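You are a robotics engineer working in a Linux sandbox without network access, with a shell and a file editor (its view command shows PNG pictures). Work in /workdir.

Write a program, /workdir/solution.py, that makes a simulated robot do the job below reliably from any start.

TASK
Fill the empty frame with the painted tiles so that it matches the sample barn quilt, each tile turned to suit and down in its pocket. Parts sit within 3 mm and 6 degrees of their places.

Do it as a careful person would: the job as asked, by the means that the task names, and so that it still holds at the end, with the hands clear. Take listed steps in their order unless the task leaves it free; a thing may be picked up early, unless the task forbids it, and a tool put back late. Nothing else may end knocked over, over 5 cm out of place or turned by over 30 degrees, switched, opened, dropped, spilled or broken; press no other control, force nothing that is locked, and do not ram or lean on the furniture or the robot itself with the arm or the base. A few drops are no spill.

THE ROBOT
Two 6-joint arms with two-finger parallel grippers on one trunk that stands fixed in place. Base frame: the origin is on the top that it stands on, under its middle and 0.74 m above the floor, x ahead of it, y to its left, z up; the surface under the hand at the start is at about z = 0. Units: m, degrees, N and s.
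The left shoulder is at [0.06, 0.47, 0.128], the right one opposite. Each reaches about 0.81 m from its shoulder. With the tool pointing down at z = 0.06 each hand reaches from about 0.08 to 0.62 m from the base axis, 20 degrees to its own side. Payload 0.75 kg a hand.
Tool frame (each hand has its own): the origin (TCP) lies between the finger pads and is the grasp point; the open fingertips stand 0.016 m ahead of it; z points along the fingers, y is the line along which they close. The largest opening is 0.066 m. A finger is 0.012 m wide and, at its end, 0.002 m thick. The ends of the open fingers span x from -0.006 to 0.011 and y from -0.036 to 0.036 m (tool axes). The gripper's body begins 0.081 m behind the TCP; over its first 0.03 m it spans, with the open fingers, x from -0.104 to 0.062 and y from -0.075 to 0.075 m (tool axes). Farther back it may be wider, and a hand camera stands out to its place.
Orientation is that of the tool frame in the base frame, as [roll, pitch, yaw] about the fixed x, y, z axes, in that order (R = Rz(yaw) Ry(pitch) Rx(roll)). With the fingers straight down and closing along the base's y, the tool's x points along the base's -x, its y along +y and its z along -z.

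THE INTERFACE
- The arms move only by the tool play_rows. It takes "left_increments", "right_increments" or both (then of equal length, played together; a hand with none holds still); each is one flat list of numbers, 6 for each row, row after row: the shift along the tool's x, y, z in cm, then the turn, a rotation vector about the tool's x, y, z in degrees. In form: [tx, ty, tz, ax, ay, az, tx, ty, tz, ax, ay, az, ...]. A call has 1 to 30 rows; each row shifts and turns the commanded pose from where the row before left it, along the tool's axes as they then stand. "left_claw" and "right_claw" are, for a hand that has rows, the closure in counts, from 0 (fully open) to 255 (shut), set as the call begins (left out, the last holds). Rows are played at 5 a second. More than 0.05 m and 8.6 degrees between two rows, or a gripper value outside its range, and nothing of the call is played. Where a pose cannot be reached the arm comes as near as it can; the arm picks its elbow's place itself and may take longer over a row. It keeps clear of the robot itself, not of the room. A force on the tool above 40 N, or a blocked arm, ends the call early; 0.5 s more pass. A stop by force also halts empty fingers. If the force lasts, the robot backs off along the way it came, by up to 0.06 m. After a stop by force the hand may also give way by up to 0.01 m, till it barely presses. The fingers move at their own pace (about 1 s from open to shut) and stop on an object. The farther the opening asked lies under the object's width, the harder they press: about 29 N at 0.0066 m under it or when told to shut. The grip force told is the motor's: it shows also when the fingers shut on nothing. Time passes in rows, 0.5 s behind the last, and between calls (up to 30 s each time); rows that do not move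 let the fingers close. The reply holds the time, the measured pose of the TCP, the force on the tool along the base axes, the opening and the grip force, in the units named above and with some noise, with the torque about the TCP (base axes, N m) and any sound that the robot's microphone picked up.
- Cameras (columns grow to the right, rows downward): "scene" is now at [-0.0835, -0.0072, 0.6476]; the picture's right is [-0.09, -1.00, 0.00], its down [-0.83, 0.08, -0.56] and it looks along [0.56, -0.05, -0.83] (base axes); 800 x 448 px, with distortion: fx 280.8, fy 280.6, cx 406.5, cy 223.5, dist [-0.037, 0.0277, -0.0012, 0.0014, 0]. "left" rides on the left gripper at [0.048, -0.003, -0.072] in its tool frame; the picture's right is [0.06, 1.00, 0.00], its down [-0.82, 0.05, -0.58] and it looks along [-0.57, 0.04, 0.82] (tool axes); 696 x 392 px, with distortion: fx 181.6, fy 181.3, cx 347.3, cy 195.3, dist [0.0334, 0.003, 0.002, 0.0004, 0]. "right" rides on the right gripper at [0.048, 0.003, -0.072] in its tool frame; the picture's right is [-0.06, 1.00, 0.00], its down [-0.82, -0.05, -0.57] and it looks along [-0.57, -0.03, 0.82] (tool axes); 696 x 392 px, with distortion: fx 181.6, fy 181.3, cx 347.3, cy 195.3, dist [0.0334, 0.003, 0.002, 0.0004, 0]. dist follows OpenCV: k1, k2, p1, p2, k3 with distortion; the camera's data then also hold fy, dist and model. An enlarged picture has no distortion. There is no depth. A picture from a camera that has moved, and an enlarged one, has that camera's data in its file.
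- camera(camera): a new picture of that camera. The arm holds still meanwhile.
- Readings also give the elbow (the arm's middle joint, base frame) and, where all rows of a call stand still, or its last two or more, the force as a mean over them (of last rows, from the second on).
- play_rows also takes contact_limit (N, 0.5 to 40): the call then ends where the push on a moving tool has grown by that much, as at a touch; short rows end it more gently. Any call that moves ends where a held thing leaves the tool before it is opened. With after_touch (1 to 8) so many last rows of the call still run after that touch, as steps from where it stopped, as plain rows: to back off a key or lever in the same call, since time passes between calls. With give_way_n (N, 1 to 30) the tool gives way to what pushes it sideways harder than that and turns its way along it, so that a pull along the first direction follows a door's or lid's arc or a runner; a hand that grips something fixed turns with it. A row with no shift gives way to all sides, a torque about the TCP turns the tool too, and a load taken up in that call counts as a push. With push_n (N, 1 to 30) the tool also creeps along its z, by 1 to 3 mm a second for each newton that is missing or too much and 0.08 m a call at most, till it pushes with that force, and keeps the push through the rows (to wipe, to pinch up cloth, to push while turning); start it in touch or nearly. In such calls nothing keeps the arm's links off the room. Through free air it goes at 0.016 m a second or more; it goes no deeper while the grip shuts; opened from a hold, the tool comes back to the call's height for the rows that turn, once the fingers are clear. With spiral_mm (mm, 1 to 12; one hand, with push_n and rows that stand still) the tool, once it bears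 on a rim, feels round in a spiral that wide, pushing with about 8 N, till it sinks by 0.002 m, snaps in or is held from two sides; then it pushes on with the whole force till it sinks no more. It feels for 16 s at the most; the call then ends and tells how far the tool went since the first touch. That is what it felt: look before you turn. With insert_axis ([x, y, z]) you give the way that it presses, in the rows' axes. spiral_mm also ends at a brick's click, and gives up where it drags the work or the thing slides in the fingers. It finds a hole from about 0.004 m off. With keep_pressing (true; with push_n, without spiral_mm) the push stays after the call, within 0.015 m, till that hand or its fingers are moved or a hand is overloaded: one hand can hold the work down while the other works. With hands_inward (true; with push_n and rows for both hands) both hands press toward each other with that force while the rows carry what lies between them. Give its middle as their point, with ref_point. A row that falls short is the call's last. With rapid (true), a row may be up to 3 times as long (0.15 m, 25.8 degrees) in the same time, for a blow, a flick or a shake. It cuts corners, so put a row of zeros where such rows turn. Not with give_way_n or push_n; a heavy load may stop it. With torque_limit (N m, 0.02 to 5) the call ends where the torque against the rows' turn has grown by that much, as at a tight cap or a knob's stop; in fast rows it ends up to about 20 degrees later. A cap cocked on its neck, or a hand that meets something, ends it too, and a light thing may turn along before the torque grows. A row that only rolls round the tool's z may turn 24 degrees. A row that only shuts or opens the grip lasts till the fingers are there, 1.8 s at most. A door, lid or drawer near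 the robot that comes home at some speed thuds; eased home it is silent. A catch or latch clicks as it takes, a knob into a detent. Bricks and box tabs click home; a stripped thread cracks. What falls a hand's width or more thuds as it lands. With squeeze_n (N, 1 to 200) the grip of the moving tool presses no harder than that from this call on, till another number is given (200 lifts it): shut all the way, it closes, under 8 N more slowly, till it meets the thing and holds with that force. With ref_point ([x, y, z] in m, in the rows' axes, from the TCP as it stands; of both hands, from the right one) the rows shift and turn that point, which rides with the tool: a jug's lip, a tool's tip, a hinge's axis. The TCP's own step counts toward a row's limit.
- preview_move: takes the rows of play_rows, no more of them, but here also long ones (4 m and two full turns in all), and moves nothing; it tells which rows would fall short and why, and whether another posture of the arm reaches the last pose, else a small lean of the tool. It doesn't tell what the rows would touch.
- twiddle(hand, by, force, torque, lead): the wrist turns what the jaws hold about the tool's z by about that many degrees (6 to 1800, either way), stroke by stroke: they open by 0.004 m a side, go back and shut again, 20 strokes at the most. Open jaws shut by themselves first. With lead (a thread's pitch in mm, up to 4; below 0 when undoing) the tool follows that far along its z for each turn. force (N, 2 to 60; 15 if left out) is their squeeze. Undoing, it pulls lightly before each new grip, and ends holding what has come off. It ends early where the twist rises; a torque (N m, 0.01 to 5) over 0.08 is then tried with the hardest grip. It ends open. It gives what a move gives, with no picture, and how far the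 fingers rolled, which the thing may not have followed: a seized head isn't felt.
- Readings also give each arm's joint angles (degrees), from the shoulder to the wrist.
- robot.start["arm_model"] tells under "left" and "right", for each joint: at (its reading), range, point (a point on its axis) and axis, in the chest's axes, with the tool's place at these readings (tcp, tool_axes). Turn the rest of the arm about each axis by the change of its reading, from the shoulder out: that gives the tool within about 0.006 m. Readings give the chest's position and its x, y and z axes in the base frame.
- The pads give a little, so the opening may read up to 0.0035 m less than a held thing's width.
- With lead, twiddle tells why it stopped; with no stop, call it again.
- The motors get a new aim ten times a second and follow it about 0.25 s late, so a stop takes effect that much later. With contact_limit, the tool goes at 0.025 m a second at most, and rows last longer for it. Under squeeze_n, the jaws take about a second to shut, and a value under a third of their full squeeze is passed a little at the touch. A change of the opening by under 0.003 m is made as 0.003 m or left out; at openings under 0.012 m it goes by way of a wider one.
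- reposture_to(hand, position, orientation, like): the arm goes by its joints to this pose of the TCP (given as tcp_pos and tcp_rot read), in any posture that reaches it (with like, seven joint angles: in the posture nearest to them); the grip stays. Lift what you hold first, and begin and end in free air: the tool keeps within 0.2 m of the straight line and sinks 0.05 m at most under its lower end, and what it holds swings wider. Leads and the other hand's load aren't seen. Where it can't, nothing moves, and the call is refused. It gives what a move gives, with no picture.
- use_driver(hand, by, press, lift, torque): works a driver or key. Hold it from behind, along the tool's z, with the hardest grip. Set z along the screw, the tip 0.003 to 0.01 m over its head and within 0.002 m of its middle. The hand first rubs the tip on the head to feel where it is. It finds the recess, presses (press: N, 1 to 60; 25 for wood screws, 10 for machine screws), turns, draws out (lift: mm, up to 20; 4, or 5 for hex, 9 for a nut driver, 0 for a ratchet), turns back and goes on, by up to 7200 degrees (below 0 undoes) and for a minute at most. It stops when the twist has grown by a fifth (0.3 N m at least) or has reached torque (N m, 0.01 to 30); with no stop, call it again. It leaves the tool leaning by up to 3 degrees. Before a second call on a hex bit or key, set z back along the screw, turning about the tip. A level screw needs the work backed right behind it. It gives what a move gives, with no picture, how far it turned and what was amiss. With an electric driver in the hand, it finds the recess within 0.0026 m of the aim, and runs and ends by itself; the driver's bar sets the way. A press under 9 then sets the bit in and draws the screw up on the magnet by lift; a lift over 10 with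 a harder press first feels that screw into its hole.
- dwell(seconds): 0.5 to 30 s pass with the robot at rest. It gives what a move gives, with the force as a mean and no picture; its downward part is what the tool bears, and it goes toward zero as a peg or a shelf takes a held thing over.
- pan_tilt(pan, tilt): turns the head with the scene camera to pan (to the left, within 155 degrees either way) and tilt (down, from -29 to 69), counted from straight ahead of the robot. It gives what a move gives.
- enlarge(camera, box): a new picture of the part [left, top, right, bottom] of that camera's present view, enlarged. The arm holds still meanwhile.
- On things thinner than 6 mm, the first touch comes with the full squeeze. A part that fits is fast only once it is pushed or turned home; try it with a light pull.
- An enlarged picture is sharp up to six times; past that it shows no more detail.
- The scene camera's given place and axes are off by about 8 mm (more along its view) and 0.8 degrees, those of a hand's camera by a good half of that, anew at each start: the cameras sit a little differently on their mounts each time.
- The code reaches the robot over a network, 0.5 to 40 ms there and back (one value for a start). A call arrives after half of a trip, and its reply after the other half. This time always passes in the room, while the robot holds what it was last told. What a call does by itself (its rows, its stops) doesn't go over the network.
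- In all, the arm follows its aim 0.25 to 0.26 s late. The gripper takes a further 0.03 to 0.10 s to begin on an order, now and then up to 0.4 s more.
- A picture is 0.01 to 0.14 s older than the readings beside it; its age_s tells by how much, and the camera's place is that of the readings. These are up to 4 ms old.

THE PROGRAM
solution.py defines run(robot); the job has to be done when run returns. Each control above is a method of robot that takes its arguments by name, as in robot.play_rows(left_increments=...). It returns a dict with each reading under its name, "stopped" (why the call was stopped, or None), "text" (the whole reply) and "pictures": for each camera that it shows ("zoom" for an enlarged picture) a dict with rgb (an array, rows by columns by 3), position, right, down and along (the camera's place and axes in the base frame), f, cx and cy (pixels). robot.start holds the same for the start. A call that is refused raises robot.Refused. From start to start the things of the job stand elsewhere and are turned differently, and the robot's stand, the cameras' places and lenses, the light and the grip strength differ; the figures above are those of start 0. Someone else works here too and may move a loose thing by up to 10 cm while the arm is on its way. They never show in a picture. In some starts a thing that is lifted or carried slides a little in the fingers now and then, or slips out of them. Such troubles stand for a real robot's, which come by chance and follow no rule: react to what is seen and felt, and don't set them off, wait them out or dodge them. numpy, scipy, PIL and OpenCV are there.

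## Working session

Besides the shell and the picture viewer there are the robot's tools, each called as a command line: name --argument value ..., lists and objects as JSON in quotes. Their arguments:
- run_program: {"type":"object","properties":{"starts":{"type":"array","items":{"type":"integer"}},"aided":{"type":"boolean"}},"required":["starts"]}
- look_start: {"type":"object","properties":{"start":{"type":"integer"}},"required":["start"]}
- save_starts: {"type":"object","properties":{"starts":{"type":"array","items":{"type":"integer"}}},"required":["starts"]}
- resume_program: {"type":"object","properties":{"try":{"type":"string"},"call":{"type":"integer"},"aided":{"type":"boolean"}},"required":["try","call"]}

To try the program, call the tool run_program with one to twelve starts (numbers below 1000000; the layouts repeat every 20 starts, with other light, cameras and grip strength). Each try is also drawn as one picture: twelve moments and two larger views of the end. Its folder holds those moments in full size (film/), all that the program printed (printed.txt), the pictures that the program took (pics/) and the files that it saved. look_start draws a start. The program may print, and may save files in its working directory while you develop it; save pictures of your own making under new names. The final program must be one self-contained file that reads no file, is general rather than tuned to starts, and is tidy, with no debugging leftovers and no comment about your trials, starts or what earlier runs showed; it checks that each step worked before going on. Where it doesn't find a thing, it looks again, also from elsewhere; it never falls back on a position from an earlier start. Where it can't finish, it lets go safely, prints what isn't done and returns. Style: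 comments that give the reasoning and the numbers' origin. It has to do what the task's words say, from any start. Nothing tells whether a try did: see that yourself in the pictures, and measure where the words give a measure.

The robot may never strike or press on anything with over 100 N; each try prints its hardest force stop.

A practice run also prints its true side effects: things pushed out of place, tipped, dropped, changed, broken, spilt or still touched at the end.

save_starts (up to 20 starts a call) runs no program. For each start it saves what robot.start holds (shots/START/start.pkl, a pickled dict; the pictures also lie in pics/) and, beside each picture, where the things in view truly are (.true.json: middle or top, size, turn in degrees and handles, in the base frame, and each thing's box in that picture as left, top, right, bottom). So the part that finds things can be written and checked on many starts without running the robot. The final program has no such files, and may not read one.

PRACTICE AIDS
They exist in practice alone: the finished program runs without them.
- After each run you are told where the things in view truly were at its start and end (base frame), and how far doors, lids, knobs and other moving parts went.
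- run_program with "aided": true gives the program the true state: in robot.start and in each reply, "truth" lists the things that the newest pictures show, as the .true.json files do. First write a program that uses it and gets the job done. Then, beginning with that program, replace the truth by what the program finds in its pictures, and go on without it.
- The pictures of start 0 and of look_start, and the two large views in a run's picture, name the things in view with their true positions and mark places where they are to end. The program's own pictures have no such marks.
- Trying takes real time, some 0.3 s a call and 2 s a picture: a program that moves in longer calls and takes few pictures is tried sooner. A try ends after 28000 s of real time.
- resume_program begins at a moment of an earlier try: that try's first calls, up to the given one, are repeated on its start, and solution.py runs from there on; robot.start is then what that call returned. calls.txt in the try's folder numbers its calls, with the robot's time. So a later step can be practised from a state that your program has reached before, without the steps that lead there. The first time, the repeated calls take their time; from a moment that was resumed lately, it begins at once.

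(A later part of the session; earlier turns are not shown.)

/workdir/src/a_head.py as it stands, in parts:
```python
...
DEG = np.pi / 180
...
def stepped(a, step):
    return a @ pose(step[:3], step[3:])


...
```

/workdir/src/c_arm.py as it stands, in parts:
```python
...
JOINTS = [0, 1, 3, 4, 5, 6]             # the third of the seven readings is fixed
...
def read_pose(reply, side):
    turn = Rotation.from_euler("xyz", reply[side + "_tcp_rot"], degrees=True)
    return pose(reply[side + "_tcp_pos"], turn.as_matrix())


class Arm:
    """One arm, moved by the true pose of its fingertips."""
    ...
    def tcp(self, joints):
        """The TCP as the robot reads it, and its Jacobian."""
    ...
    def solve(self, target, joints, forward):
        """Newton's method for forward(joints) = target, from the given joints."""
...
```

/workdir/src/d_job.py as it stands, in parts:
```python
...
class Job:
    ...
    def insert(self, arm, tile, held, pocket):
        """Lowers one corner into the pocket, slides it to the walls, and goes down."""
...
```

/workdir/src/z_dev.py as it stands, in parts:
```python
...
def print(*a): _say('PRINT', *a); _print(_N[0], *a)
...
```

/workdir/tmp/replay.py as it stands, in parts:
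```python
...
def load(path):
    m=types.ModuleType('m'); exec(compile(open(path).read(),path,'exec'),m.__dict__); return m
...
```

```bash
cd /workdir; cat > tmp/lag3.py <<'EOF'
import sys; sys.path.insert(0,'tmp')
from lag import *
run,side=sys.argv[1:3]; want=eval(sys.argv[3])
S,L=pickle.load(open(run+'/log.pkl','rb'))
class R: start=S
a=Arm(R,side); cmd=read_pose(S,side); aim=q=a.home
for i,(n,k,r) in enumerate(L):
    if n=='play_rows' and side+'_increments' in k:
        if i+1 in want: print('call',i+1,'q',q/DEG,'aim0',(aim-q)/DEG)
        for row in np.reshape(k[side+'_increments'],(-1,6)):
            cmd=stepped(cmd,np.r_[row[:3]/100,row[3:]*DEG]); aim=a.solve(cmd,aim,a.read_tips)
            if i+1 in want: print('   ',(aim-q)/DEG,row)
        q0=q;q=a.solve(read_pose(r,side),np.radians(r[side+'_joint angles'])[JOINTS],a.read_tips)
        if i+1 in want: print('  moved',(q-q0)/DEG,'lag',(aim-q)/DEG,'read',np.array(r[side+'_joint angles'])[JOINTS]-q/DEG,'tau',a.tcp(q)[1].T@np.r_[r[side+'_contact_force'],r[side+'_torque']])
EOF
python tmp/lag3.py runs/009_start3 right "(78,80,96,98,104,105,106)"
```

```text
call 78 q [ 51.17  39.55  55.98   1.36  86.12 -38.11] aim0 [ 0.21  0.44 -0.32 -0.3   0.04 -0.02]
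    [ 0.11 -1.44 -0.03 -0.11  0.08  0.01] [ 0.06  0.05 -1.6   0.81 -1.34  0.11]
    [ 0.15 -1.59  1.33  0.01 -1.35 -0.01] [-0.02  0.06  0.58  0.04 -0.25 -0.02]
    [ 0.18 -1.7   2.64  0.14 -2.76 -0.04] [-0.01  0.06  0.58  0.04 -0.25 -0.01]
    [ 0.21 -1.78  3.88  0.26 -4.15 -0.06] [-0.01  0.06  0.58  0.04 -0.25 -0.01]
    [ 0.25 -1.83  5.08  0.39 -5.52 -0.08] [-0.01  0.06  0.58  0.04 -0.25 -0.  ]
    [ 0.28 -1.85  6.23  0.52 -6.87 -0.11] [-0.01  0.06  0.58  0.04 -0.25  0.  ]
    [ 0.32 -1.84  7.34  0.65 -8.2  -0.13] [-0.01  0.06  0.58  0.04 -0.25  0.01]
    [ 0.32 -1.84  7.34  0.65 -8.2  -0.13] [ 0.  0.  0. -0. -0. -0.]
  moved [ 0.17  0.01  5.76  0.7  -7.27 -0.25] lag [ 0.15 -1.85  1.58 -0.05 -0.93  0.11] read [-0.03 -0.06  0.17  0.03 -0.05 -0.04] tau [-0.13 -0.35 -3.13 -0.06 -2.54 -0.  ]
call 80 q [ 51.33  39.56  61.73   2.07  78.85 -38.36] aim0 [ 0.15 -1.85  1.58 -0.05 -0.93  0.11]
    [-0.21  0.47  0.59 -0.02 -0.13 -0.05] [ 0.32 -0.23  1.62 -1.33  1.65  0.25]
    [-0.22  0.58  0.96  0.03 -0.55 -0.07] [ 0.03  0.02  0.29 -0.08  0.02  0.03]
    [-0.23  0.7   1.33  0.09 -0.97 -0.08] [ 0.03  0.02  0.29 -0.08  0.02  0.03]
    [-0.24  0.83  1.68  0.14 -1.38 -0.09] [ 0.03  0.02  0.29 -0.08  0.02  0.03]
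    [-0.26  0.96  2.02  0.2  -1.78 -0.1 ] [ 0.03  0.02  0.29 -0.08  0.02  0.03]
    [-0.27  1.09  2.36  0.25 -2.19 -0.11] [ 0.03  0.02  0.29 -0.08  0.02  0.03]
    [-0.28  1.23  2.68  0.31 -2.59 -0.12] [ 0.03  0.02  0.29 -0.08  0.02  0.03]
    [-0.29  1.38  3.    0.37 -2.98 -0.14] [ 0.03  0.02  0.29 -0.08  0.02  0.03]
    [-0.29  1.38  3.    0.37 -2.98 -0.14] [ 0.  0.  0.  0. -0. -0.]
  moved [-0.16  0.64  2.93  0.36 -3.33  0.02] lag [-0.13  0.74  0.07  0.01  0.34 -0.16] read [-0.07  0.1  -0.16  0.08  0.08  0.04] tau [ 0.5  -3.94 -1.49 -0.02  0.5   0.01]
call 96 q [ 51.08  39.12  57.18   1.84  84.58 -38.08] aim0 [ 0.06  0.21 -0.44 -0.31  0.64 -0.16]
    [ 0.02 -1.38  0.16  0.06  0.21  0.06] [-0.05  0.11 -1.15  0.58 -1.34  0.27]
    [ 0.08 -1.45  1.32  0.08 -0.99  0.07] [ 0.01  0.06  0.54  0.06 -0.1  -0.01]
    [ 0.13 -1.49  2.43  0.1  -2.18  0.07] [ 0.01  0.06  0.54  0.06 -0.1  -0.01]
    [ 0.19 -1.5   3.49  0.12 -3.34  0.07] [ 0.01  0.06  0.54  0.06 -0.1  -0.01]
    [ 0.25  0.32  4.51  0.15 -4.49  0.08] [ 0.2   0.13  2.21 -1.05  1.33  0.05]
    [ 0.3   0.36  5.5   0.17 -5.62  0.08] [ 0.01  0.06  0.54  0.06 -0.1  -0.01]
    [ 0.36  0.42  6.44  0.2  -6.74  0.08] [ 0.01  0.06  0.54  0.06 -0.1  -0.01]
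    [ 0.36  0.42  6.44  0.2  -6.74  0.08] [-0.  0.  0. -0.  0.  0.]
  moved [ 0.2   0.05  6.04  0.23 -6.84  0.04] lag [ 0.16  0.36  0.4  -0.04  0.1   0.05] read [ 0.01  0.03 -0.02  0.03  0.06  0.05] tau [ 0.51 -1.56 -1.32  0.24 -0.28  0.02]
call 98 q [ 51.29  39.17  63.22   2.07  77.74 -38.05] aim0 [ 0.16  0.36  0.4  -0.04  0.1   0.05]
    [-0.21  0.39  0.29  0.05  0.3   0.04] [ 0.2  -0.23 -0.05 -0.14  0.02  0.37]
    [-0.22  0.58  0.5   0.1  -0.04 -0.01] [ 0.   -0.    0.28 -0.07  0.01 -0.01]
    [-0.23  0.77  0.7   0.15 -0.38 -0.05] [ 0.   -0.    0.28 -0.07  0.01 -0.01]
    [-0.24  0.96  0.9   0.21 -0.71 -0.1 ] [ 0.   -0.    0.28 -0.07  0.01 -0.01]
    [-0.25  1.16  1.09  0.26 -1.05 -0.14] [ 0.   -0.    0.28 -0.07  0.01 -0.01]
    [-0.26  1.36  1.27  0.31 -1.38 -0.19] [ 0.   -0.    0.28 -0.07  0.01 -0.01]
    [-0.27  1.56  1.44  0.37 -1.7  -0.23] [-0.   -0.01  0.28 -0.07  0.01 -0.01]
    [-0.27  1.56  1.44  0.37 -1.7  -0.23] [ 0. -0.  0. -0. -0. -0.]
  moved [-0.23  1.    1.4   0.32 -1.79 -0.28] lag [-0.04  0.57  0.04  0.05  0.09  0.05] read [-0.06 -0.07  0.07  0.01 -0.05 -0.07] tau [ 0.18 -0.87 -0.27 -0.01  0.26 -0.02]
call 104 q [ 49.82  39.17  63.56   6.28  77.43 -40.99] aim0 [-0.02  0.43  0.28 -0.15  0.18  0.02]
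    [-0.1  -1.4   0.23  0.01  0.14  0.18] [-0.27 -0.02 -1.71  1.1  -1.57  0.08]
    [-0.19 -1.41  0.36  0.21  0.08  0.09] [ 0.04  0.01  0.04 -0.17 -0.09  0.06]
    [-0.28 -1.43  0.5   0.4   0.02  0.  ] [ 0.04  0.01  0.04 -0.17 -0.09  0.06]
    [-0.28 -1.43  0.5   0.4   0.02  0.  ] [ 0. -0.  0.  0. -0.  0.]
  moved [-0.06  0.04 -0.09  0.36  0.1  -0.15] lag [-0.22 -1.47  0.58  0.04 -0.08  0.15] read [ 0.03 -0.01  0.03 -0.04  0.08  0.04] tau [-0.24  0.07 -2.11 -0.09 -1.95 -0.02]
call 105 q [ 49.77  39.21  63.47   6.64  77.52 -41.14] aim0 [-0.22 -1.47  0.58  0.04 -0.08  0.15]
    [-0.16 -1.44  0.57  0.04  0.04  0.16] [-0.    0.07  0.03 -0.09  0.11 -0.04]
    [-0.22 -1.48  0.74  0.05 -0.06  0.15] [ 0.06 -0.02  0.04 -0.02  0.01  0.06]
    [-0.22 -1.48  0.74  0.05 -0.06  0.15] [ 0.  0.  0.  0. -0.  0.]
  moved [-0.02 -0.14  0.49  0.03 -0.06 -0.05] lag [-0.2  -1.34  0.25  0.02  0.    0.2 ] read [-0.04  0.03  0.04  0.03  0.04 -0.01] tau [-0.57 -0.37 -3.29 -0.09 -2.6   0.  ]
call 106 q [ 49.74  39.07  63.96   6.67  77.46 -41.19] aim0 [-0.2  -1.34  0.25  0.02  0.    0.2 ]
    [-0.1   0.46 -0.38  0.02  0.14  0.2 ] [ 0.03 -0.06  1.34 -0.84  1.02  0.04]
    [-0.15  0.52 -0.39  0.03 -0.02  0.21] [-0.01 -0.07  0.04  0.08 -0.09  0.06]
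    [-0.2   0.59 -0.4   0.03 -0.18  0.21] [-0.01 -0.07  0.04  0.08 -0.09  0.06]
    [-0.2   0.59 -0.4   0.03 -0.18  0.21] [-0.  0. -0.  0.  0. -0.]
  moved [-0.05  0.16  0.17  0.16 -0.22  0.08] lag [-0.15  0.42 -0.57 -0.14  0.03  0.14] read [ 0.01 -0.04 -0.03  0.06  0.06  0.02] tau [ 0.2   1.23  3.1  -0.18  2.03 -0.02]
```

```bash
cd /workdir; cat tmp/hy2.py; python tmp/hy2.py | head -70 | cut -c1-200
```

```text
import sys; sys.path.insert(0,'tmp')
from base import *
np.set_printoptions(precision=2,suppress=True,linewidth=170,floatmode='fixed')
S,L=pickle.load(open(sys.argv[1]+'/log.pkl','rb'))
k=Kin(S,'right')
for r in L:
    if 'cmd' in r and r['cmd'][0]=='right':
        q=np.radians(np.array(r['right_joint angles'])[J]); p=np.array(r['right_tcp_pos'])
        Q=k.ik(p,R_of(r['right_tcp_rot']),q); C=k.ik(*r['cmd'][1:],q)
        print('%-6s%5.1f'%(r['tag'],r['time_s']),' '.join('%5.1f'%x for x in (p-[.31,-.08,0])*1000),'|',' '.join('%5.2f'%x for x in np.degrees(C-Q)),'|',*r['right_contact_force'])Traceback (most recent call last):
  File "/workdir/tmp/hy2.py", line 4, in <module>
    S,L=pickle.load(open(sys.argv[1]+'/log.pkl','rb'))
                         ~~~~~~~~^^^
IndexError: list index out of range
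```

```bash
cd /workdir; python tmp/hy2.py runs/004_start0 | awk 'NR<=62' | cut -c1-200;  python tmp/hy2.py runs/006_start0 | head -20
```

```text
        3.7   1.9   3.0  87.8 | -0.04  0.08  1.44  0.10 -1.10 -0.07 | 0.2 0.3 3.0
hyst    4.7   1.5   2.2  86.4 | -0.01  0.14  1.11  0.11 -0.85 -0.00 | 1.2 0.9 2.0
hyst    5.7   0.8   2.9  86.0 |  0.03  0.26  0.97  0.01 -0.82 -0.08 | 0.8 1.2 2.3
hyst    6.6   1.9   2.1  83.6 | -0.20  0.22  0.31  0.02 -0.23  0.05 | 2.5 3.1 3.5
hyst    7.6   2.1   2.3  83.4 | -0.11  0.37  0.27  0.17 -0.21  0.16 | -0.1 1.1 2.1
hyst    8.6   2.0   2.2  83.3 |  0.02  0.40  0.10  0.03 -0.25  0.18 | 0.3 0.8 2.0
hyst    9.5   2.1   2.2  83.2 | -0.37  0.30  0.04  0.25 -0.15  0.24 | -0.4 -1.2 0.3
hyst   10.4   4.3   3.2  82.9 | -0.25  0.17  0.43  0.29 -0.16  0.11 | 0.6 3.8 2.5
hyst   11.4   2.0   2.3  82.0 |  0.13  0.48  0.36  0.13  0.11  0.04 | 0.6 -0.9 1.9
hyst   12.4  -3.3   4.0  76.9 |  0.12  0.40  0.46 -0.19 -0.09  0.02 | -0.8 -0.6 1.6
hyst   13.3  -3.3   4.1  75.4 | -0.40  0.45  0.52  0.08 -0.33 -0.25 | -0.2 1.4 3.4
hyst   14.3  -4.1  -8.4  65.4 | -0.28 -0.72  0.11  0.05 -0.02 -0.19 | 3.5 4.8 -2.1
hyst   15.2  -7.4  -7.3  64.3 |  0.16  0.71 -0.32  0.00  0.40  0.26 | -0.9 -1.4 1.5
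hyst   16.2 -11.1  -4.2  64.0 |  0.33  0.06 -0.31 -0.11 -0.06  0.15 | 0.8 0.6 0.3
hyst   17.2 -11.5  -2.4  58.2 |  0.10  0.67 -0.28  0.05  0.13  0.06 | -1.0 -2.7 1.8
hyst   18.1  -6.1  -4.5  56.6 | -0.01  0.47 -0.27  0.27 -0.10  0.11 | -1.4 -3.1 1.1
hyst   19.1  -6.1  -4.4  56.6 | -0.06  0.46 -0.31  0.15 -0.07  0.01 | -3.5 -4.4 1.0
hyst   20.0  -6.2  -4.6  57.0 | -0.02  0.35 -0.40 -0.10 -0.23  0.04 | -4.4 -5.5 -0.8
hyst   21.0  -5.3  -3.7  56.9 | -0.05  0.22 -0.34 -0.17  0.11  0.08 | -0.8 -1.6 0.4
hyst   21.9  -2.8  -4.7  57.0 | -0.19  0.24 -0.34  0.17  0.13 -0.15 | -2.5 -3.0 0.6
hyst   22.9  -2.7  -4.7  57.0 | -0.08  0.12 -0.11  0.28  0.25 -0.13 | -0.5 -2.8 -0.7
hyst   23.9  -2.8  -5.6  56.9 |  0.22  0.40 -0.09 -0.12 -0.05 -0.32 | -2.8 -4.6 0.4
hyst   24.8  -0.4  -6.4  57.0 | -0.16  0.40 -0.30 -0.17  0.02 -0.04 | -1.2 -1.7 1.0
hyst   25.8  -1.9  -8.0  57.1 | -0.03  0.39 -0.28  0.15 -0.07  0.10 | -3.5 -5.2 -0.5
hyst   26.7   3.7 -11.2  57.1 | -0.05  0.35 -0.08  0.02  0.12  0.05 | -1.1 -1.9 1.5
hyst   27.7   4.5  -9.7  58.1 |  0.09  0.18 -0.57 -0.10 -0.13  0.18 | -3.6 -3.1 -1.0
hyst   28.7   7.6  -7.2  61.1 | -0.19  0.23 -0.75 -0.25 -0.10 -0.03 | -2.6 -4.1 -0.6
hyst   29.6  11.7  -1.8  68.9 |  0.03  0.17 -0.42  0.06  0.01 -0.30 | -4.2 -5.3 -1.0
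hyst   30.5  10.3  -8.5  63.0 | -0.18 -0.06  0.19  0.04  0.13 -0.48 | 1.5 4.8 1.7
hyst   31.5  -4.0  -8.0  58.9 | -0.04  0.36  0.34 -0.01  0.31  0.14 | 1.2 2.2 1.7
hyst   32.5  -4.8   3.0  62.6 |  0.13  0.21 -0.31  0.14 -0.30  0.05 | -3.9 -5.2 -0.6
hyst   33.4  -4.7   3.2  62.7 |  0.10  0.02 -0.14  0.11 -0.34  0.13 | -2.1 -3.0 -1.2
hyst   34.4  -4.2   4.1  62.8 | -0.00  0.22 -0.06  0.10 -0.09 -0.12 | 0.7 0.9 1.0
hyst   35.3  -4.6   4.3  62.8 |  0.11  0.22 -0.11  0.35 -0.09 -0.26 | 0.3 -0.2 1.8
hyst   36.3  -4.6   4.4  62.8 |  0.03  0.29 -0.19  0.25 -0.10 -0.16 | -1.6 -4.4 0.1
hyst   37.3  -4.5   4.5  62.8 |  0.15  0.20 -0.12  0.06 -0.11  0.05 | -2.5 -4.9 -1.1
hyst   38.2  -4.9   5.5  63.0 |  0.15  0.29 -0.40  0.17  0.01  0.26 | -3.6 -4.0 0.4
hyst   39.1  -7.9   9.7  64.9 |  0.09  0.07 -0.36  0.09  0.00  0.07 | -2.2 -4.9 -1.3
hyst   40.1  -8.6   9.8  66.1 | -0.07  0.25 -0.24  0.20 -0.15 -0.05 | -3.9 -6.8 -1.4
hyst   41.1  -6.7   9.1  67.7 | -0.20 -0.17 -0.17  0.05 -0.08  0.10 | -1.5 -1.6 -1.7
hyst   42.0   1.0  10.4  70.9 | -0.11 -0.63 -0.25 -0.02 -0.44 -0.28 | -1.3 -1.5 -2.4
hyst   43.0  -8.0   9.3  71.1 |  0.14 -0.90  0.52 -0.06 -0.19  0.02 | 3.2 6.3 -1.5
hyst   43.9  -4.3   7.0  71.0 | -0.23  0.31  0.17  0.01  0.02 -0.34 | -0.3 0.6 0.9
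hyst   44.9  -9.7   7.7  68.4 |  0.01 -0.54  0.34  0.28 -0.34 -0.26 | 3.5 6.7 0.3
hyst   45.9  -0.8   8.2  69.4 |  0.04  0.34 -0.09 -0.06 -0.34  0.11 | -1.7 -2.5 0.4
hyst   46.8   1.2  10.6  71.9 |  0.01  0.34 -0.19 -0.05 -0.46 -0.16 | -3.7 -6.5 -1.2
hyst   47.8   1.6  12.7  72.1 |  0.27  0.28 -0.19 -0.09 -0.05 -0.18 | -1.1 -1.5 0.3
hyst   48.7   1.7  13.4  72.8 |  0.26  0.15 -0.21  0.06 -0.05 -0.06 | -2.6 -5.8 -1.1
hyst   49.7   2.3  14.1  74.5 |  0.18  0.09 -0.31  0.25 -0.33 -0.06 | -4.0 -5.3 -0.8
hyst   50.6   2.4  14.6  74.8 |  0.09  0.18 -0.22 -0.03 -0.22  0.08 | -1.8 -3.8 -0.3
hyst   51.6   2.4  15.0  74.7 | -0.06  0.24 -0.21 -0.04 -0.23  0.23 | -3.9 -5.8 -0.3
hyst   52.5   1.5  15.8  74.6 |  0.13  0.20  0.05  0.02 -0.12 -0.11 | -1.8 -3.1 0.2
hyst   53.5   1.5  15.9  74.6 |  0.06 -0.07  0.10  0.19 -0.24 -0.30 | -1.8 -3.1 -0.9
hyst   54.5   0.1  16.2  73.4 |  0.19 -0.44  0.16  0.20  0.13 -0.27 | 4.1 6.8 -0.3
hyst   55.4   0.0  16.0  73.0 | -0.17 -0.15  0.19 -0.03  0.23 -0.05 | 1.7 3.0 0.9
hyst   56.4  -1.3  14.7  72.4 |  0.09 -0.24  0.31  0.09 -0.19 -0.22 | 0.9 1.9 -0.9
hyst   57.3  -3.4  11.5  75.3 |  0.12 -0.97  0.26 -0.04 -0.09  0.25 | 5.6 8.2 -0.9
hyst   58.3  -5.1   8.2  77.8 |  0.13 -1.12  0.43  0.00 -0.26 -0.02 | 5.4 9.6 -0.1
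hyst   59.2  -5.0   8.4  77.9 |  0.12 -0.79  0.11  0.03 -0.11 -0.06 | 3.2 5.6 -1.3
hyst   60.2  -7.3  15.8  82.4 |  0.13 -0.19 -0.47  0.26 -0.01  0.07 | -1.7 -4.2 -3.0
hyst   61.1  -9.0  16.2  84.7 |  0.10 -0.27 -0.31  0.05 -0.08  0.36 | -2.7 -3.5 -1.7
hyst   62.1  -8.5  17.2  85.1 | -0.12  0.08 -0.18 -0.00  0.12  0.11 | 0.7 0.1 0.3
        4.5 -92.5  30.7 302.0 | -0.37  0.00  0.34  0.12 -0.26  0.09 | -0.6 -6.9 -3.2
        6.7  29.8 -13.3 151.7 |  0.09  0.70 -0.77  0.30  0.17  0.06 | -6.1 -7.2 -1.9
        8.3  33.2  -8.7  52.4 |  0.17  0.46  0.74  0.11 -0.50  0.13 | 0.9 0.9 3.1
       10.4  28.8 -12.5  58.5 | -0.01 -1.28 -0.21  0.17 -0.06 -0.36 | 0.6 0.6 -3.5
       13.5  59.6 -49.1  47.8 | -0.12 -1.18  0.46  0.02 -0.16  0.32 | 7.6 5.5 -1.2
       17.8  28.4 -139.9 117.2 |  0.09 -0.83  0.52 -0.38 -0.05 -0.08 | 5.6 3.9 0.8
       19.2  29.0 -139.6  56.4 |  0.22  0.46  0.77 -0.42 -0.45  0.34 | 0.8 0.7 1.5
       21.2  28.9 -139.1  28.0 |  0.12  0.43  0.75 -0.36 -0.48  0.33 | 1.3 0.5 3.0
close  23.8  27.9 -139.7  26.0 |  0.12  0.35  0.42 -0.45 -0.13  0.39 | 1.1 0.4 0.8
       25.8  23.1 -143.4  74.1 |  0.09 -0.50 -0.59 -0.47  0.23  0.31 | 1.3 -0.1 -5.0
       28.7   9.9 -10.7  82.8 |  0.05  0.44 -0.14 -0.03 -0.07  0.16 | -5.0 -6.3 -0.8
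       30.4  12.1  -7.7  51.7 |  0.06  0.42  0.68 -0.01 -0.39 -0.04 | 0.8 1.3 2.9
       31.6   8.9 -12.6  69.7 |  0.05 -1.01 -0.45  0.05  0.16  0.04 | 0.4 0.6 -4.8
       34.5  26.0 -140.8  77.4 |  0.05 -0.57  0.23 -0.40 -0.02 -0.07 | 4.6 5.4 -1.5
       37.7  28.8 -138.8  28.5 |  0.03  0.43  0.87 -0.26 -0.67 -0.11 | 1.1 0.8 3.9
open105 39.6  28.5 -139.0  26.9 |  0.07  0.42  0.51 -0.36 -0.09  0.18 | 2.3 1.3 2.6
open100 41.0  28.3 -139.1  26.6 |  0.02  0.38  0.50 -0.27 -0.11  0.18 | 0.9 1.3 1.2
open95 42.3  27.7 -138.6  26.5 |  0.01  0.35  0.53 -0.53 -0.17  0.33 | -2.0 -1.9 0.7
open90 43.7  27.7 -138.7  26.4 |  0.03  0.35  0.51 -0.53 -0.15  0.34 | -2.2 -1.4 1.5
open85 45.0  27.8 -138.6  26.2 |  0.06  0.34  0.47 -0.62 -0.03  0.44 | 0.5 0.6 1.8
```

```bash
cd /workdir && cat build.sh && wc -l src/* && cat src/a_head.py src/b_vision.py
```

```text
#!/bin/sh
cd /workdir
if [ "$1" = final ]; then cat src/a_head.py src/b_vision.py src/c_arm.py src/d_job.py > solution.py
else cat src/a_head.py src/b_vision.py src/c_arm.py src/d_job.py src/z_dev.py > solution.py; fi
python -c "import ast;ast.parse(open('solution.py').read())"
  110 src/a_head.py
  440 src/b_vision.py
  277 src/c_arm.py
  418 src/d_job.py
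   59 src/z_dev.py
 1304 total
"""Copy the sample barn quilt into the empty frame, tile by tile.

The head camera reads the sample and finds the frame and the loose tiles. The
arms are too soft and their readings too far off (a centimetre, some degrees)
for pockets with half a millimetre of play, so each arm is calibrated against
the frame, and every grip and every insertion is aimed by the hand's camera.

Poses are 4 x 4 matrices in the base frame; lengths are in metres and angles in
radians unless a name or a comment says otherwise.
"""
import copy
import itertools

import cv2
import numpy as np
from scipy.optimize import linear_sum_assignment
from scipy.spatial.transform import Rotation

MM = 0.001
DEG = np.pi / 180

# Sizes of the parts, measured in calibrated close-up pictures. A tile's own
# frame lies in the middle of its top, with the corner of its key colour (the
# one that is not cream or yellow) towards +x, +y. The quilt frame's own frame
# lies in the middle of its floor, x pointing away from the robot.
HALF_TILE = 20 * MM
TILE_HEIGHT = 18 * MM
PITCH = 44 * MM
HALF_POCKET = 20.5 * MM
DIVIDER_HEIGHT = 6.4 * MM
RIM_HEIGHT = 9.8 * MM
HALF_FRAME = 101.3 * MM
BOARD_Z = 9 * MM
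FLOOR_Z = 15 * MM
# The fingers are wedges; measured from their silhouettes in the hand cameras.
TIP_HALF_WIDTH = 5.3 * MM
WIDENING = 0.167
THICKENING = 0.49
POCKETS = list(itertools.product(range(4), repeat=2))
SIDES = np.array([[1., 0, 0], [0, 1, 0], [-1, 0, 0], [0, -1, 0]])
UP = np.array([0., 0, 1])


# ------------------------------------------------------------------ geometry

def pose(position=(0, 0, 0), turn=(0, 0, 0)):
    """A pose from a position and a rotation vector or matrix."""
    turn = np.asarray(turn, float)
    result = np.eye(4)
    result[:3, :3] = turn if turn.ndim == 2 else cv2.Rodrigues(turn)[0]
    result[:3, 3] = position
    return result


def inverse(a):
    return pose(-a[:3, :3].T @ a[:3, 3], a[:3, :3].T)


def apply(a, points):
    return np.asarray(points) @ a[:3, :3].T + a[:3, 3]


def shifted(a, shift):
    """The pose moved along the base axes."""
    return pose(shift) @ a


def rotation_vector(matrix):
    return Rotation.from_matrix(matrix[:3, :3]).as_rotvec()


def difference(a, b):
    """Shift and turn that lead from a to b, along the axes of a."""
    step = inverse(a) @ b
    return np.r_[step[:3, 3], rotation_vector(step)]


def stepped(a, step):
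    return a @ pose(step[:3], step[3:])


def yaw_of(a):
    return np.arctan2(a[1, 0] - a[0, 1], a[0, 0] + a[1, 1])


def tilt_of(a):
    return np.arccos(min(1.0, abs(a[2, 2])))


def wrapped(angle):
    return (angle + np.pi) % (2 * np.pi) - np.pi


def unit(v):
    return v / np.linalg.norm(v, axis=-1, keepdims=True)


def ramp(x, low, high):
    return np.clip((x - low) / (high - low), 0, 1)


def spread(shift, turn):
    """Standard deviations of a pose from millimetres and degrees."""
    return np.r_[np.ones(3) * shift * MM, np.ones(3) * turn * DEG]


def pocket_middle(pocket):
    """Rows count from the far side, columns from the left, as in the sample."""
    return np.array([1.5 - pocket[0], 1.5 - pocket[1], 0]) * PITCH


# -------------------------------------------------------------------- vision

# Hue (middle, half width, degrees) and least saturation of the key colours,
# wide enough for lit tops, shaded sides and the cameras' colour casts.
KEY_COLOURS = {"red": (-1, 13, 0.5), "teal": (172, 25, 0.28),
               "blue": (224, 22, 0.3), "pink": (316, 32, 0.08)}
CELL = 2 * MM               # grain of the rectified pictures used for searching
SAMPLE_SLOPE = 72 * DEG     # of the easel, from the level


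def camera_pose(picture):
    u, _, v = np.linalg.svd(np.column_stack(
        [picture["right"], picture["down"], picture["along"]]))
    return pose(picture["position"], u @ v)


class Block:
    """A box between two corners in its own frame: an obstacle to sight or hand."""

    def __init__(self, placed, low, high):
        self.into = inverse(placed)
        self.low, self.high = np.array(low, float), np.array(high, float)

    def crossed(self, eye, points):
        eye = apply(self.into, eye)
        rays = apply(self.into, points) - eye + 1e-12
        first, second = (self.low - eye) / rays, (self.high - eye) / rays
        enters, leaves = np.minimum(first, second).max(-1), np.maximum(first, second).min(-1)
        return (enters < leaves) & (enters < 1) & (leaves > 0)

    def distance(self, points):
        """Negative inside."""
        local = apply(self.into, points)
        out = np.maximum(self.low - local, local - self.high)
        return np.linalg.norm(np.maximum(out, 0), axis=-1) + np.minimum(out.max(-1), 0)


def tile_block(tile, margin=0.0):
    half = HALF_TILE + margin
    return Block(tile, (-half, -half, -TILE_HEIGHT - margin), (half, half, 0))


def frame_blocks(frame):
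    """The frame as a slab up to the dividers' tops, and its four rims."""
    return [Block(frame, (-HALF_FRAME, -HALF_FRAME, -FLOOR_Z), (HALF_FRAME, HALF_FRAME, DIVIDER_HEIGHT))] + [
        Block(frame @ pose(turn=UP * k * np.pi / 2), (1.5 * PITCH + HALF_POCKET, -HALF_FRAME, -FLOOR_Z),
              (HALF_FRAME, HALF_FRAME, RIM_HEIGHT)) for k in range(4)]


class View:
    """An undistorted picture with the best known pose of its camera."""

    def __init__(self, picture, camera):
        self.camera = camera
        self.f = picture["f"]
        self.centre = np.array([picture["cx"], picture["cy"]])
        self.rgb = cv2.GaussianBlur(picture["rgb"].astype(np.float32), (0, 0), 0.7)
        self.free = np.ones(self.rgb.shape[:2], np.float32)
        self.free[:3] = self.free[-3:] = self.free[:, :3] = self.free[:, -3:] = 0
        self.blocks = []

    def behind(self, blocks):
        """The same view, told that these blocks stand in the way."""
        other = copy.copy(self)
        other.blocks = self.blocks + list(blocks)
        return other

    def project(self, points):
        local = apply(inverse(self.camera), points)
        return self.f * local[..., :2] / np.maximum(local[..., 2:], MM) + self.centre

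    def pixels_per_metre(self, points):
        return self.f / np.maximum(apply(inverse(self.camera), points)[..., 2], MM)

    @staticmethod
    def sample(image, pixels):
        """The image at an (n, m, 2) array of pixels; zero outside."""
        return cv2.remap(image, pixels.astype(np.float32), None, cv2.INTER_LINEAR)

    def sees(self, points):
        seen = self.sample(self.free, self.project(points)[None])[0] > 0.99
        for block in self.blocks:
            seen &= ~block.crossed(self.camera[:3, 3], points)
        return seen

    def hide(self, points, margin=3):
        """Marks what lies behind the convex hull of the points as unseen."""
        hull = cv2.convexHull(np.clip(self.project(points), -2e4, 2e4).astype(np.int32))
        cv2.fillConvexPoly(self.free, hull, 0)
        cv2.polylines(self.free, [hull], True, 0, 2 * margin)

    def rectify(self, plane, half):
        """Colours and visibility on a patch of a plane, and the patch's points."""
        x, y = np.meshgrid(*[np.arange(-h, h + CELL / 2, CELL) for h in half])
        points = np.dstack([x, y, 0 * x])
        pixels = self.project(apply(plane, points))
        blur = 0.3 * CELL * self.pixels_per_metre(plane[:3, 3])
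        smooth = cv2.GaussianBlur(self.rgb, (0, 0), float(np.clip(blur, 0.3, 3)))
        return self.sample(smooth, pixels), self.sample(self.free, pixels) > 0.5, points


def key_paint(rgb, kind):
    """How much each pixel looks like the key colour of that kind, 0 to 1."""
    hue, saturation, value = cv2.split(cv2.cvtColor(rgb / np.float32(255), cv2.COLOR_RGB2HSV))
    middle, width, least = KEY_COLOURS[kind]
    off = np.abs((hue - middle + 180) % 360 - 180)
    return (ramp(off, 1.15 * width, 0.85 * width) * ramp(value, 0.12, 0.2)
            * ramp(saturation, 0.8 * least, 1.2 * least))


def light_paint(rgb, kind):
    """Grows with the yellowness (pink tiles) or whiteness (others) of a colour."""
    if kind == "pink":
        return np.maximum(rgb[..., :2].min(-1) - rgb[..., 2], 0)
    return rgb.min(-1)


def turned_grid(half, yaw):
    """Coordinates of a template's cells in a frame turned by yaw."""
    count = int(half / CELL)
    x, y = np.meshgrid(*[np.arange(-count, count + 1) * CELL] * 2)
    return x * np.cos(yaw) + y * np.sin(yaw), y * np.cos(yaw) - x * np.sin(yaw)


def correlate(image, weights):
    return cv2.filter2D(image.astype(np.float32), -1, weights.astype(np.float32),
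                        borderType=cv2.BORDER_CONSTANT)


def tile_scores(rgb, seen, kind, yaws, lone=True):
    """For each yaw, a map of how well a tile's top fits there (1 is perfect)."""
    key = key_paint(rgb, kind) * seen
    # The light half is told from table and board by being the lightest thing near.
    light = light_paint(rgb, kind)
    lightest = cv2.dilate(cv2.blur(light, (3, 3)), np.ones((25, 25)))
    light = ramp(light / np.maximum(lightest, 60), 0.65, 0.85) * seen * (1 - key)
    maps = []
    for yaw in yaws:
        x, y = turned_grid(0.036, yaw)
        size = np.maximum(abs(x), abs(y))
        first = (size < HALF_TILE) & (x + y > MM)
        second = (size < HALF_TILE) & (x + y < -MM)
        ring = (size > HALF_TILE + MM) & (size < HALF_TILE + 6 * MM) & lone
        area = first.sum() + second.sum()
        maps.append(correlate(key, (first - 1.0 * second - 0.25 * ring) / area)
                    + correlate(light, (second - 1.0 * first - 0.5 * ring) / area))
    return np.array(maps)


def spot_tiles(view, kind, middle, half, least=0.45):
    """Rough poses of the tiles of one kind whose tops lie about level with middle."""
    plane = pose(middle)
    rgb, seen, points = view.rectify(plane, np.add(half, 0.03))
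    yaws = np.arange(0, 360, 12) * DEG
    scores = tile_scores(rgb, seen, kind, yaws)
    best = scores.max(0) * np.all(np.abs(points[..., :2]) <= half, axis=-1)
    found = []
    while best.max() > least:
        at = np.unravel_index(best.argmax(), best.shape)
        tile = plane @ pose(points[at], UP * yaws[scores[:, at[0], at[1]].argmax()])
        if painted_as(view, tile, kind):
            found.append(tile)
        best[np.linalg.norm(points - points[at], axis=-1) < 0.025] = 0
    return found


def spot_frame(view, middle, half, yaws, heights=(0,)):
    """Rough pose of the empty frame: light pockets within dark bars."""
    best = (-np.inf, None)
    for height in heights:
        plane = shifted(middle, UP * (height + DIVIDER_HEIGHT))
        rgb, seen, points = view.rectify(plane, np.add(half, 0.12))
        level = np.log(rgb[..., 1] + 10) * seen
        around = cv2.blur(level, (21, 21)) / (cv2.blur(seen * 1.0, (21, 21)) + 1e-6)
        contrast = np.clip(level - around, -0.5, 0.3) * seen
        near = np.all(np.abs(points[..., :2]) <= half, axis=-1)
        for yaw in yaws:
            x, y = turned_grid(0.145, yaw)
            size = np.maximum(abs(x), abs(y))
            to_bar = np.minimum(*[abs((v + PITCH / 2) % PITCH - PITCH / 2) for v in (x, y)])
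            dark = (size < HALF_FRAME) & ((size > 2 * PITCH - MM) | (to_bar < 2.5 * MM))
            light = (size < 2 * PITCH) & (to_bar > 5 * MM)
            score = correlate(contrast, light / light.sum() - dark / dark.sum()) * near
            at = np.unravel_index(score.argmax(), score.shape)
            if score[at] > best[0]:
                best = score[at], plane @ pose(points[at] - UP * DIVIDER_HEIGHT, UP * yaw)
    return best[1]


class Fit:
    """A fitted pose, the share of the expected edges that were met, and the
    information (inverse covariance) that the picture gave about it."""

    def __init__(self, fitted, share, count, information):
        self.pose, self.share, self.count, self.information = fitted, share, count, information


def locate_edges(view, placed, points, along, inward, reach, rate):
    """Searches across model edges for their place in the picture.

    rate(inside, outside, index) says how much a pair of colours looks like the
    edge. Returns the indices met, their pixels, the normals, and how many
    points were in view.
    """
    world = apply(placed, points)
    pixels = view.project(world)
    tangent = unit(view.project(apply(placed, points + along * MM)) - pixels + 1e-9)
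    normal = tangent[:, ::-1] * [1, -1]
    towards = view.project(apply(placed, points + inward * MM)) - pixels
    normal *= np.where((towards * normal).sum(1) > 0, -1, 1)[:, None]
    index = np.flatnonzero(view.sees(world))
    if len(index) == 0:
        return index, pixels[index], normal[index], 0
    pixels, tangent, normal = pixels[index], tangent[index], normal[index]
    limit = np.maximum(reach * view.pixels_per_metre(world[index]), 1.5)
    steps = np.arange(-np.ceil(limit.max()) - 3, np.ceil(limit.max()) + 3.1, 0.5)
    lines = pixels[:, None] + normal[:, None] * steps[:, None]
    colours = sum(view.sample(view.rgb, lines + k * tangent[:, None]) for k in (-1, 0, 1)) / 3
    # Colours are compared 1.5 px to either side, just beyond the blur of an edge.
    inside, outside, steps = colours[:, :-6], colours[:, 6:], steps[3:-3]
    change = np.linalg.norm(colours[:, 4:-2] - colours[:, 2:-4], axis=-1)
    peak = (change >= np.roll(change, 1, 1)) & (change > np.roll(change, -1, 1))
    peak &= (np.abs(steps) <= limit[:, None]) & (view.sample(view.free, lines)[:, 3:-3] > 0.99)
    score = rate(inside, outside, index) * peak * (1 - 0.3 * (steps / limit[:, None]) ** 2)
    at = np.clip(score.argmax(1), 1, len(steps) - 2)
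    row = np.arange(len(index))
    before, top, after = (change[row, at + k] for k in (-1, 0, 1))
    offset = steps[at] + 0.25 * np.clip((before - after) / (before - 2 * top + after - 1e-6), -1, 1)
    met = score[row, at] > 0.2
    return index[met], (pixels + normal * offset[:, None])[met], normal[met], len(index)


def fit_edges(view, start, edges, reaches, prior, sigma):
    """Moves a pose till the model's edges lie on those of the picture.

    edges(view, pose) gives the model's visible edge points and their rating;
    the search narrows from reach to reach (mm). The pose is held to prior
    with standard deviations sigma, along its own axes.
    """
    current, share, count, information = start, 0.0, 0, np.zeros((6, 6))
    for reach in reaches:
        points, along, inward, rate = edges(view, current)
        index, pixels, normal, expected = locate_edges(
            view, current, points, along, inward, reach * MM, rate)
        if len(index) < 8:
            return Fit(current, 0.0, 0, np.zeros((6, 6)))
        points = points[index]
        for _ in range(4):
            local = inverse(view.camera) @ current
            x, y, z = apply(local, points).T
            error = ((view.project(apply(current, points)) - pixels) * normal).sum(1)
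            slope = np.column_stack([normal, -(normal[:, 0] * x + normal[:, 1] * y) / z])
            slope = (slope * (view.f / z)[:, None]) @ local[:3, :3]
            jacobian = np.hstack([slope, np.cross(points, slope)])
            # Cauchy weights; an edge is taken as good to a pixel, since
            # neighbouring points share most of their error.
            scale = np.maximum(0.3 * reach * MM * view.f / z, 0.5)
            weight = 1 / (1 + (error / scale) ** 2)
            information = (jacobian.T * weight) @ jacobian
            pull = (jacobian.T * weight) @ error + difference(prior, current) / sigma ** 2
            current = stepped(current, -np.linalg.solve(information + np.diag(sigma ** -2.0), pull))
        count = int(np.sum(np.abs(error) < np.maximum(0.35 * MM * view.f / z, 0.8)))
        share = count / expected
    return Fit(current, share, count, information)


def foot_corners(tile):
    return apply(tile, (SIDES + np.roll(SIDES, 1, 0)) * HALF_TILE - UP * TILE_HEIGHT)


def face_colour(view, tile, points):
    world = apply(tile, points)
    seen = view.sees(world)
    if not seen.any():
        return np.full(3, -1000.0)
    return np.median(view.sample(view.rgb, view.project(world[seen])[None])[0], axis=0)


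HALF_TOP = np.array([[3, 3, 0], [13, -7, 0], [-7, 13, 0], [13, 3, 0], [3, 13, 0],
                     [13, 13, 0], [8, 8, 0], [8, -1, 0], [-1, 8, 0]]) * MM


def tile_edges(view, tile):
    """The edges of a tile that face the camera, each known by the colour within."""
    eye = apply(inverse(tile), view.camera[:3, 3])
    marks = np.linspace(-0.85, 0.85, 10)[:, None]
    key, light = face_colour(view, tile, HALF_TOP), face_colour(view, tile, -HALF_TOP)
    lines = [(marks * [HALF_TILE, -HALF_TILE, 0], unit(SIDES[0] - SIDES[1]), SIDES[0], key)]
    for out, along, top in zip(SIDES, np.roll(SIDES, 1, 0), (key, key, light, light)):
        edge = (out + marks * along) * HALF_TILE
        lines.append((edge, along, -out, top))
        # A side face counts once it is seen at more than a grazing 5 degrees.
        if unit(eye - out * HALF_TILE) @ out > 0.09:
            colour = face_colour(view, tile, edge[2:-2] - UP * TILE_HEIGHT / 2)
            lines.append((edge - UP * TILE_HEIGHT, along, UP, colour))
            for end in (along, -along):
                upright = (out + end) * HALF_TILE + (marks[1::3] - 1) * UP * TILE_HEIGHT / 2
                lines.append((upright, UP, -end, colour))
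    points, along, inward, colours = (
        np.vstack([np.broadcast_to(line[k], line[0].shape) for line in lines]) for k in range(4))

    def rate(inside, outside, index):
        strange = np.linalg.norm(inside - colours[index, None], axis=-1)
        step = np.linalg.norm(outside - inside, axis=-1)
        return ramp(step, 4, 30) / (1 + (strange / (18 + 0.25 * step)) ** 4)

    return points, along, inward, rate


def painted_as(view, tile, kind):
    """Whether the two halves of the top have the colours of that kind."""
    key, light = (face_colour(view, tile, sign * HALF_TOP) for sign in (1, -1))
    paint = key_paint(np.float32([[key, light]]).clip(0), kind)[0]
    lighter = light_paint(light, kind) > light_paint(key, kind) + 25
    return paint[0] > 0.4 and paint[1] < 0.4 and lighter


def fit_tile(view, guess, kind, sigma, leans=False):
    """The tile near guess; with leans, fits from tilted starts compete."""
    starts = [guess]
    if leans:
        starts += [guess @ pose(turn=18 * DEG * np.array([np.cos(a), np.sin(a), 0]))
                   for a in np.arange(6) * np.pi / 3]
    best = Fit(guess, 0.0, 0, None)
    for start in starts:
        fit = fit_edges(view, start, tile_edges, (5, 3.5, 2.5, 1.5, 1), guess, sigma)
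        if fit.share > best.share and fit.count >= 25 and painted_as(view, fit.pose, kind):
            best = fit
        if best.share > 0.92:
            break
    return best


def frame_lines():
    """Points on the top and foot edges of the frame's walls, with the way
    along the wall, the way out of it and whether it is a top edge."""
    rows = []
    for out, along in zip(SIDES, np.roll(SIDES, 1, 0)):
        for pocket, mark in itertools.product(POCKETS, (-14, -7, 0, 7, 14)):
            foot = pocket_middle(pocket) - out * HALF_POCKET + along * mark * MM
            height = RIM_HEIGHT if foot @ out < -1.5 * PITCH else DIVIDER_HEIGHT
            rows += [(foot, along, out, False), (foot + UP * height, along, out, True)]
        for mark in np.arange(-96, 97, 6):
            rows.append((out * HALF_FRAME + along * mark * MM + UP * RIM_HEIGHT, along, out, True))
    return [np.array(column) for column in zip(*rows)]


FRAME_LINES = frame_lines()


def frame_edges(view, frame):
    """The outline of the frame's dark walls against what lies behind them."""
    points, along, out, top = FRAME_LINES
    facing = ((apply(inverse(frame), view.camera[:3, 3]) - points) * out).sum(1) > 0
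    outline = facing != top

    def rate(inside, outside, _):
        wall, ground = inside[..., :2].mean(-1), outside[..., :2].mean(-1)
        return ramp((ground - wall) / (ground + 10), 0.05, 0.45)

    return points[outline], along[outline], -out[outline], rate


def finger_points(gap, side, x, thick, back):
    """Points of a finger in the frame of the fingertips. x runs from -1 to 1
    over its width, thick from 0 (pad) to 1 (outside), back from its tip."""
    x, thick, back = np.broadcast_arrays(x, thick, back)
    return np.stack([x * (TIP_HALF_WIDTH + WIDENING * back),
                     side * (gap / 2 + thick * THICKENING * back), -back], -1)


def finger_outline(gap):
    """The three edges of each finger's silhouette: tip, far pad edge, near back."""
    marks = np.linspace(0.1, 1, 12)
    points, along, inward = [], [], []
    for side in (-1, 1):
        for line, within in ((finger_points(gap, side, 1.7 * marks - 0.95, 0, 0), -UP),
                             (finger_points(gap, side, -1, 0, marks * 0.018), SIDES[0]),
                             (finger_points(gap, side, 1, 1, marks * 0.012), -SIDES[0])):
            points.append(line)
            along += [unit(line[-1] - line[0])] * len(line)
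            inward += [within] * len(line)
    return np.vstack(points), np.array(along), np.array(inward)


def fit_fingers(view, gap):
    """Where the fingertips are, for a view whose camera is given in their frame."""
    points, along, inward = finger_outline(gap)
    level = np.log(view.rgb.max(-1) + 15)
    # The cameras sit up to a centimetre off their stated place on the hand.
    shifts = np.array(list(itertools.product(np.arange(-14, 14.5), np.arange(-14, 14.5),
                                             np.arange(-14, 14.5, 2)))) * MM
    body = np.vstack([finger_points(gap, side, x, 0.3, np.array([2, 6, 10]) * MM)
                      for side in (-1, 1) for x in (-0.7, 0, 0.7)])
    across = unit(np.cross(along, points - view.camera[:3, 3]))
    across *= np.sign((across * inward).sum(1))[:, None]
    within, beyond = (view.sample(level, view.project(shifts[:, None] + p))
                      for p in (np.vstack([points + across * MM, body]), points - across * MM))
    within[within == 0] = np.median(level)
    start = pose(shifts[(np.minimum(beyond, np.median(level)).mean(1) - within.mean(1)).argmax()])

    def rate(inside, outside, _):
        finger, ground = inside.max(-1), outside.max(-1)
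        return ramp(ground - finger, 10, 60) * ramp(finger, 110, 70)

    return fit_edges(view, start, lambda *_: (points, along, inward, rate),
                     (2, 1, 0.5), start, spread(5, 0.3))


def read_sample(view):
    """The sample as {pocket: (kind, yaw)} and the pose of its face, or None.

    The sample leans on an easel behind the board. Upright planes at several
    distances are tried; the right one shows sixteen tiles at the frame's pitch.
    """
    yaws = np.arange(4) * np.pi / 2
    cells = np.round([pocket_middle(p)[:2] / CELL for p in POCKETS]).astype(int)
    best = (0, None, None)
    for distance, yaw in itertools.product(np.arange(0.52, 0.72, 0.02), np.array([-8, 0, 8]) * DEG):
        plane = pose((distance, 0, 0.13), UP * yaw) @ pose(turn=(0, -SAMPLE_SLOPE, 0))
        rgb, seen, points = view.rectify(plane, (0.17, 0.26))
        scores = np.array([tile_scores(rgb, seen, kind, yaws, lone=False) for kind in KEY_COLOURS])
        scores = scores.reshape(-1, *seen.shape)
        likeliest = cv2.dilate(scores.max(0), np.ones((3, 3)))
        total = sum(np.roll(likeliest, (-dy, -dx), (0, 1)) for dx, dy in cells)
        y, x = np.unravel_index(total.argmax(), total.shape)
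        if total[y, x] > best[0]:
            votes = [np.roll(scores, (2 - y - dy, 2 - x - dx), (1, 2))[:, :5, :5].max((1, 2))
                     for dx, dy in cells]
            best = total[y, x], np.array(votes), plane @ pose(points[y, x])
    _, votes, face = best
    if votes is None:
        return None
    ranked = np.sort(votes, axis=1)
    if ranked[:, -1].min() < 0.45 or (ranked[:, -1] - ranked[:, -2]).min() < 0.1:
        return None
    kinds = list(KEY_COLOURS)
    return {p: (kinds[v // 4], yaws[v % 4]) for p, v in zip(POCKETS, votes.argmax(1))}, face
```

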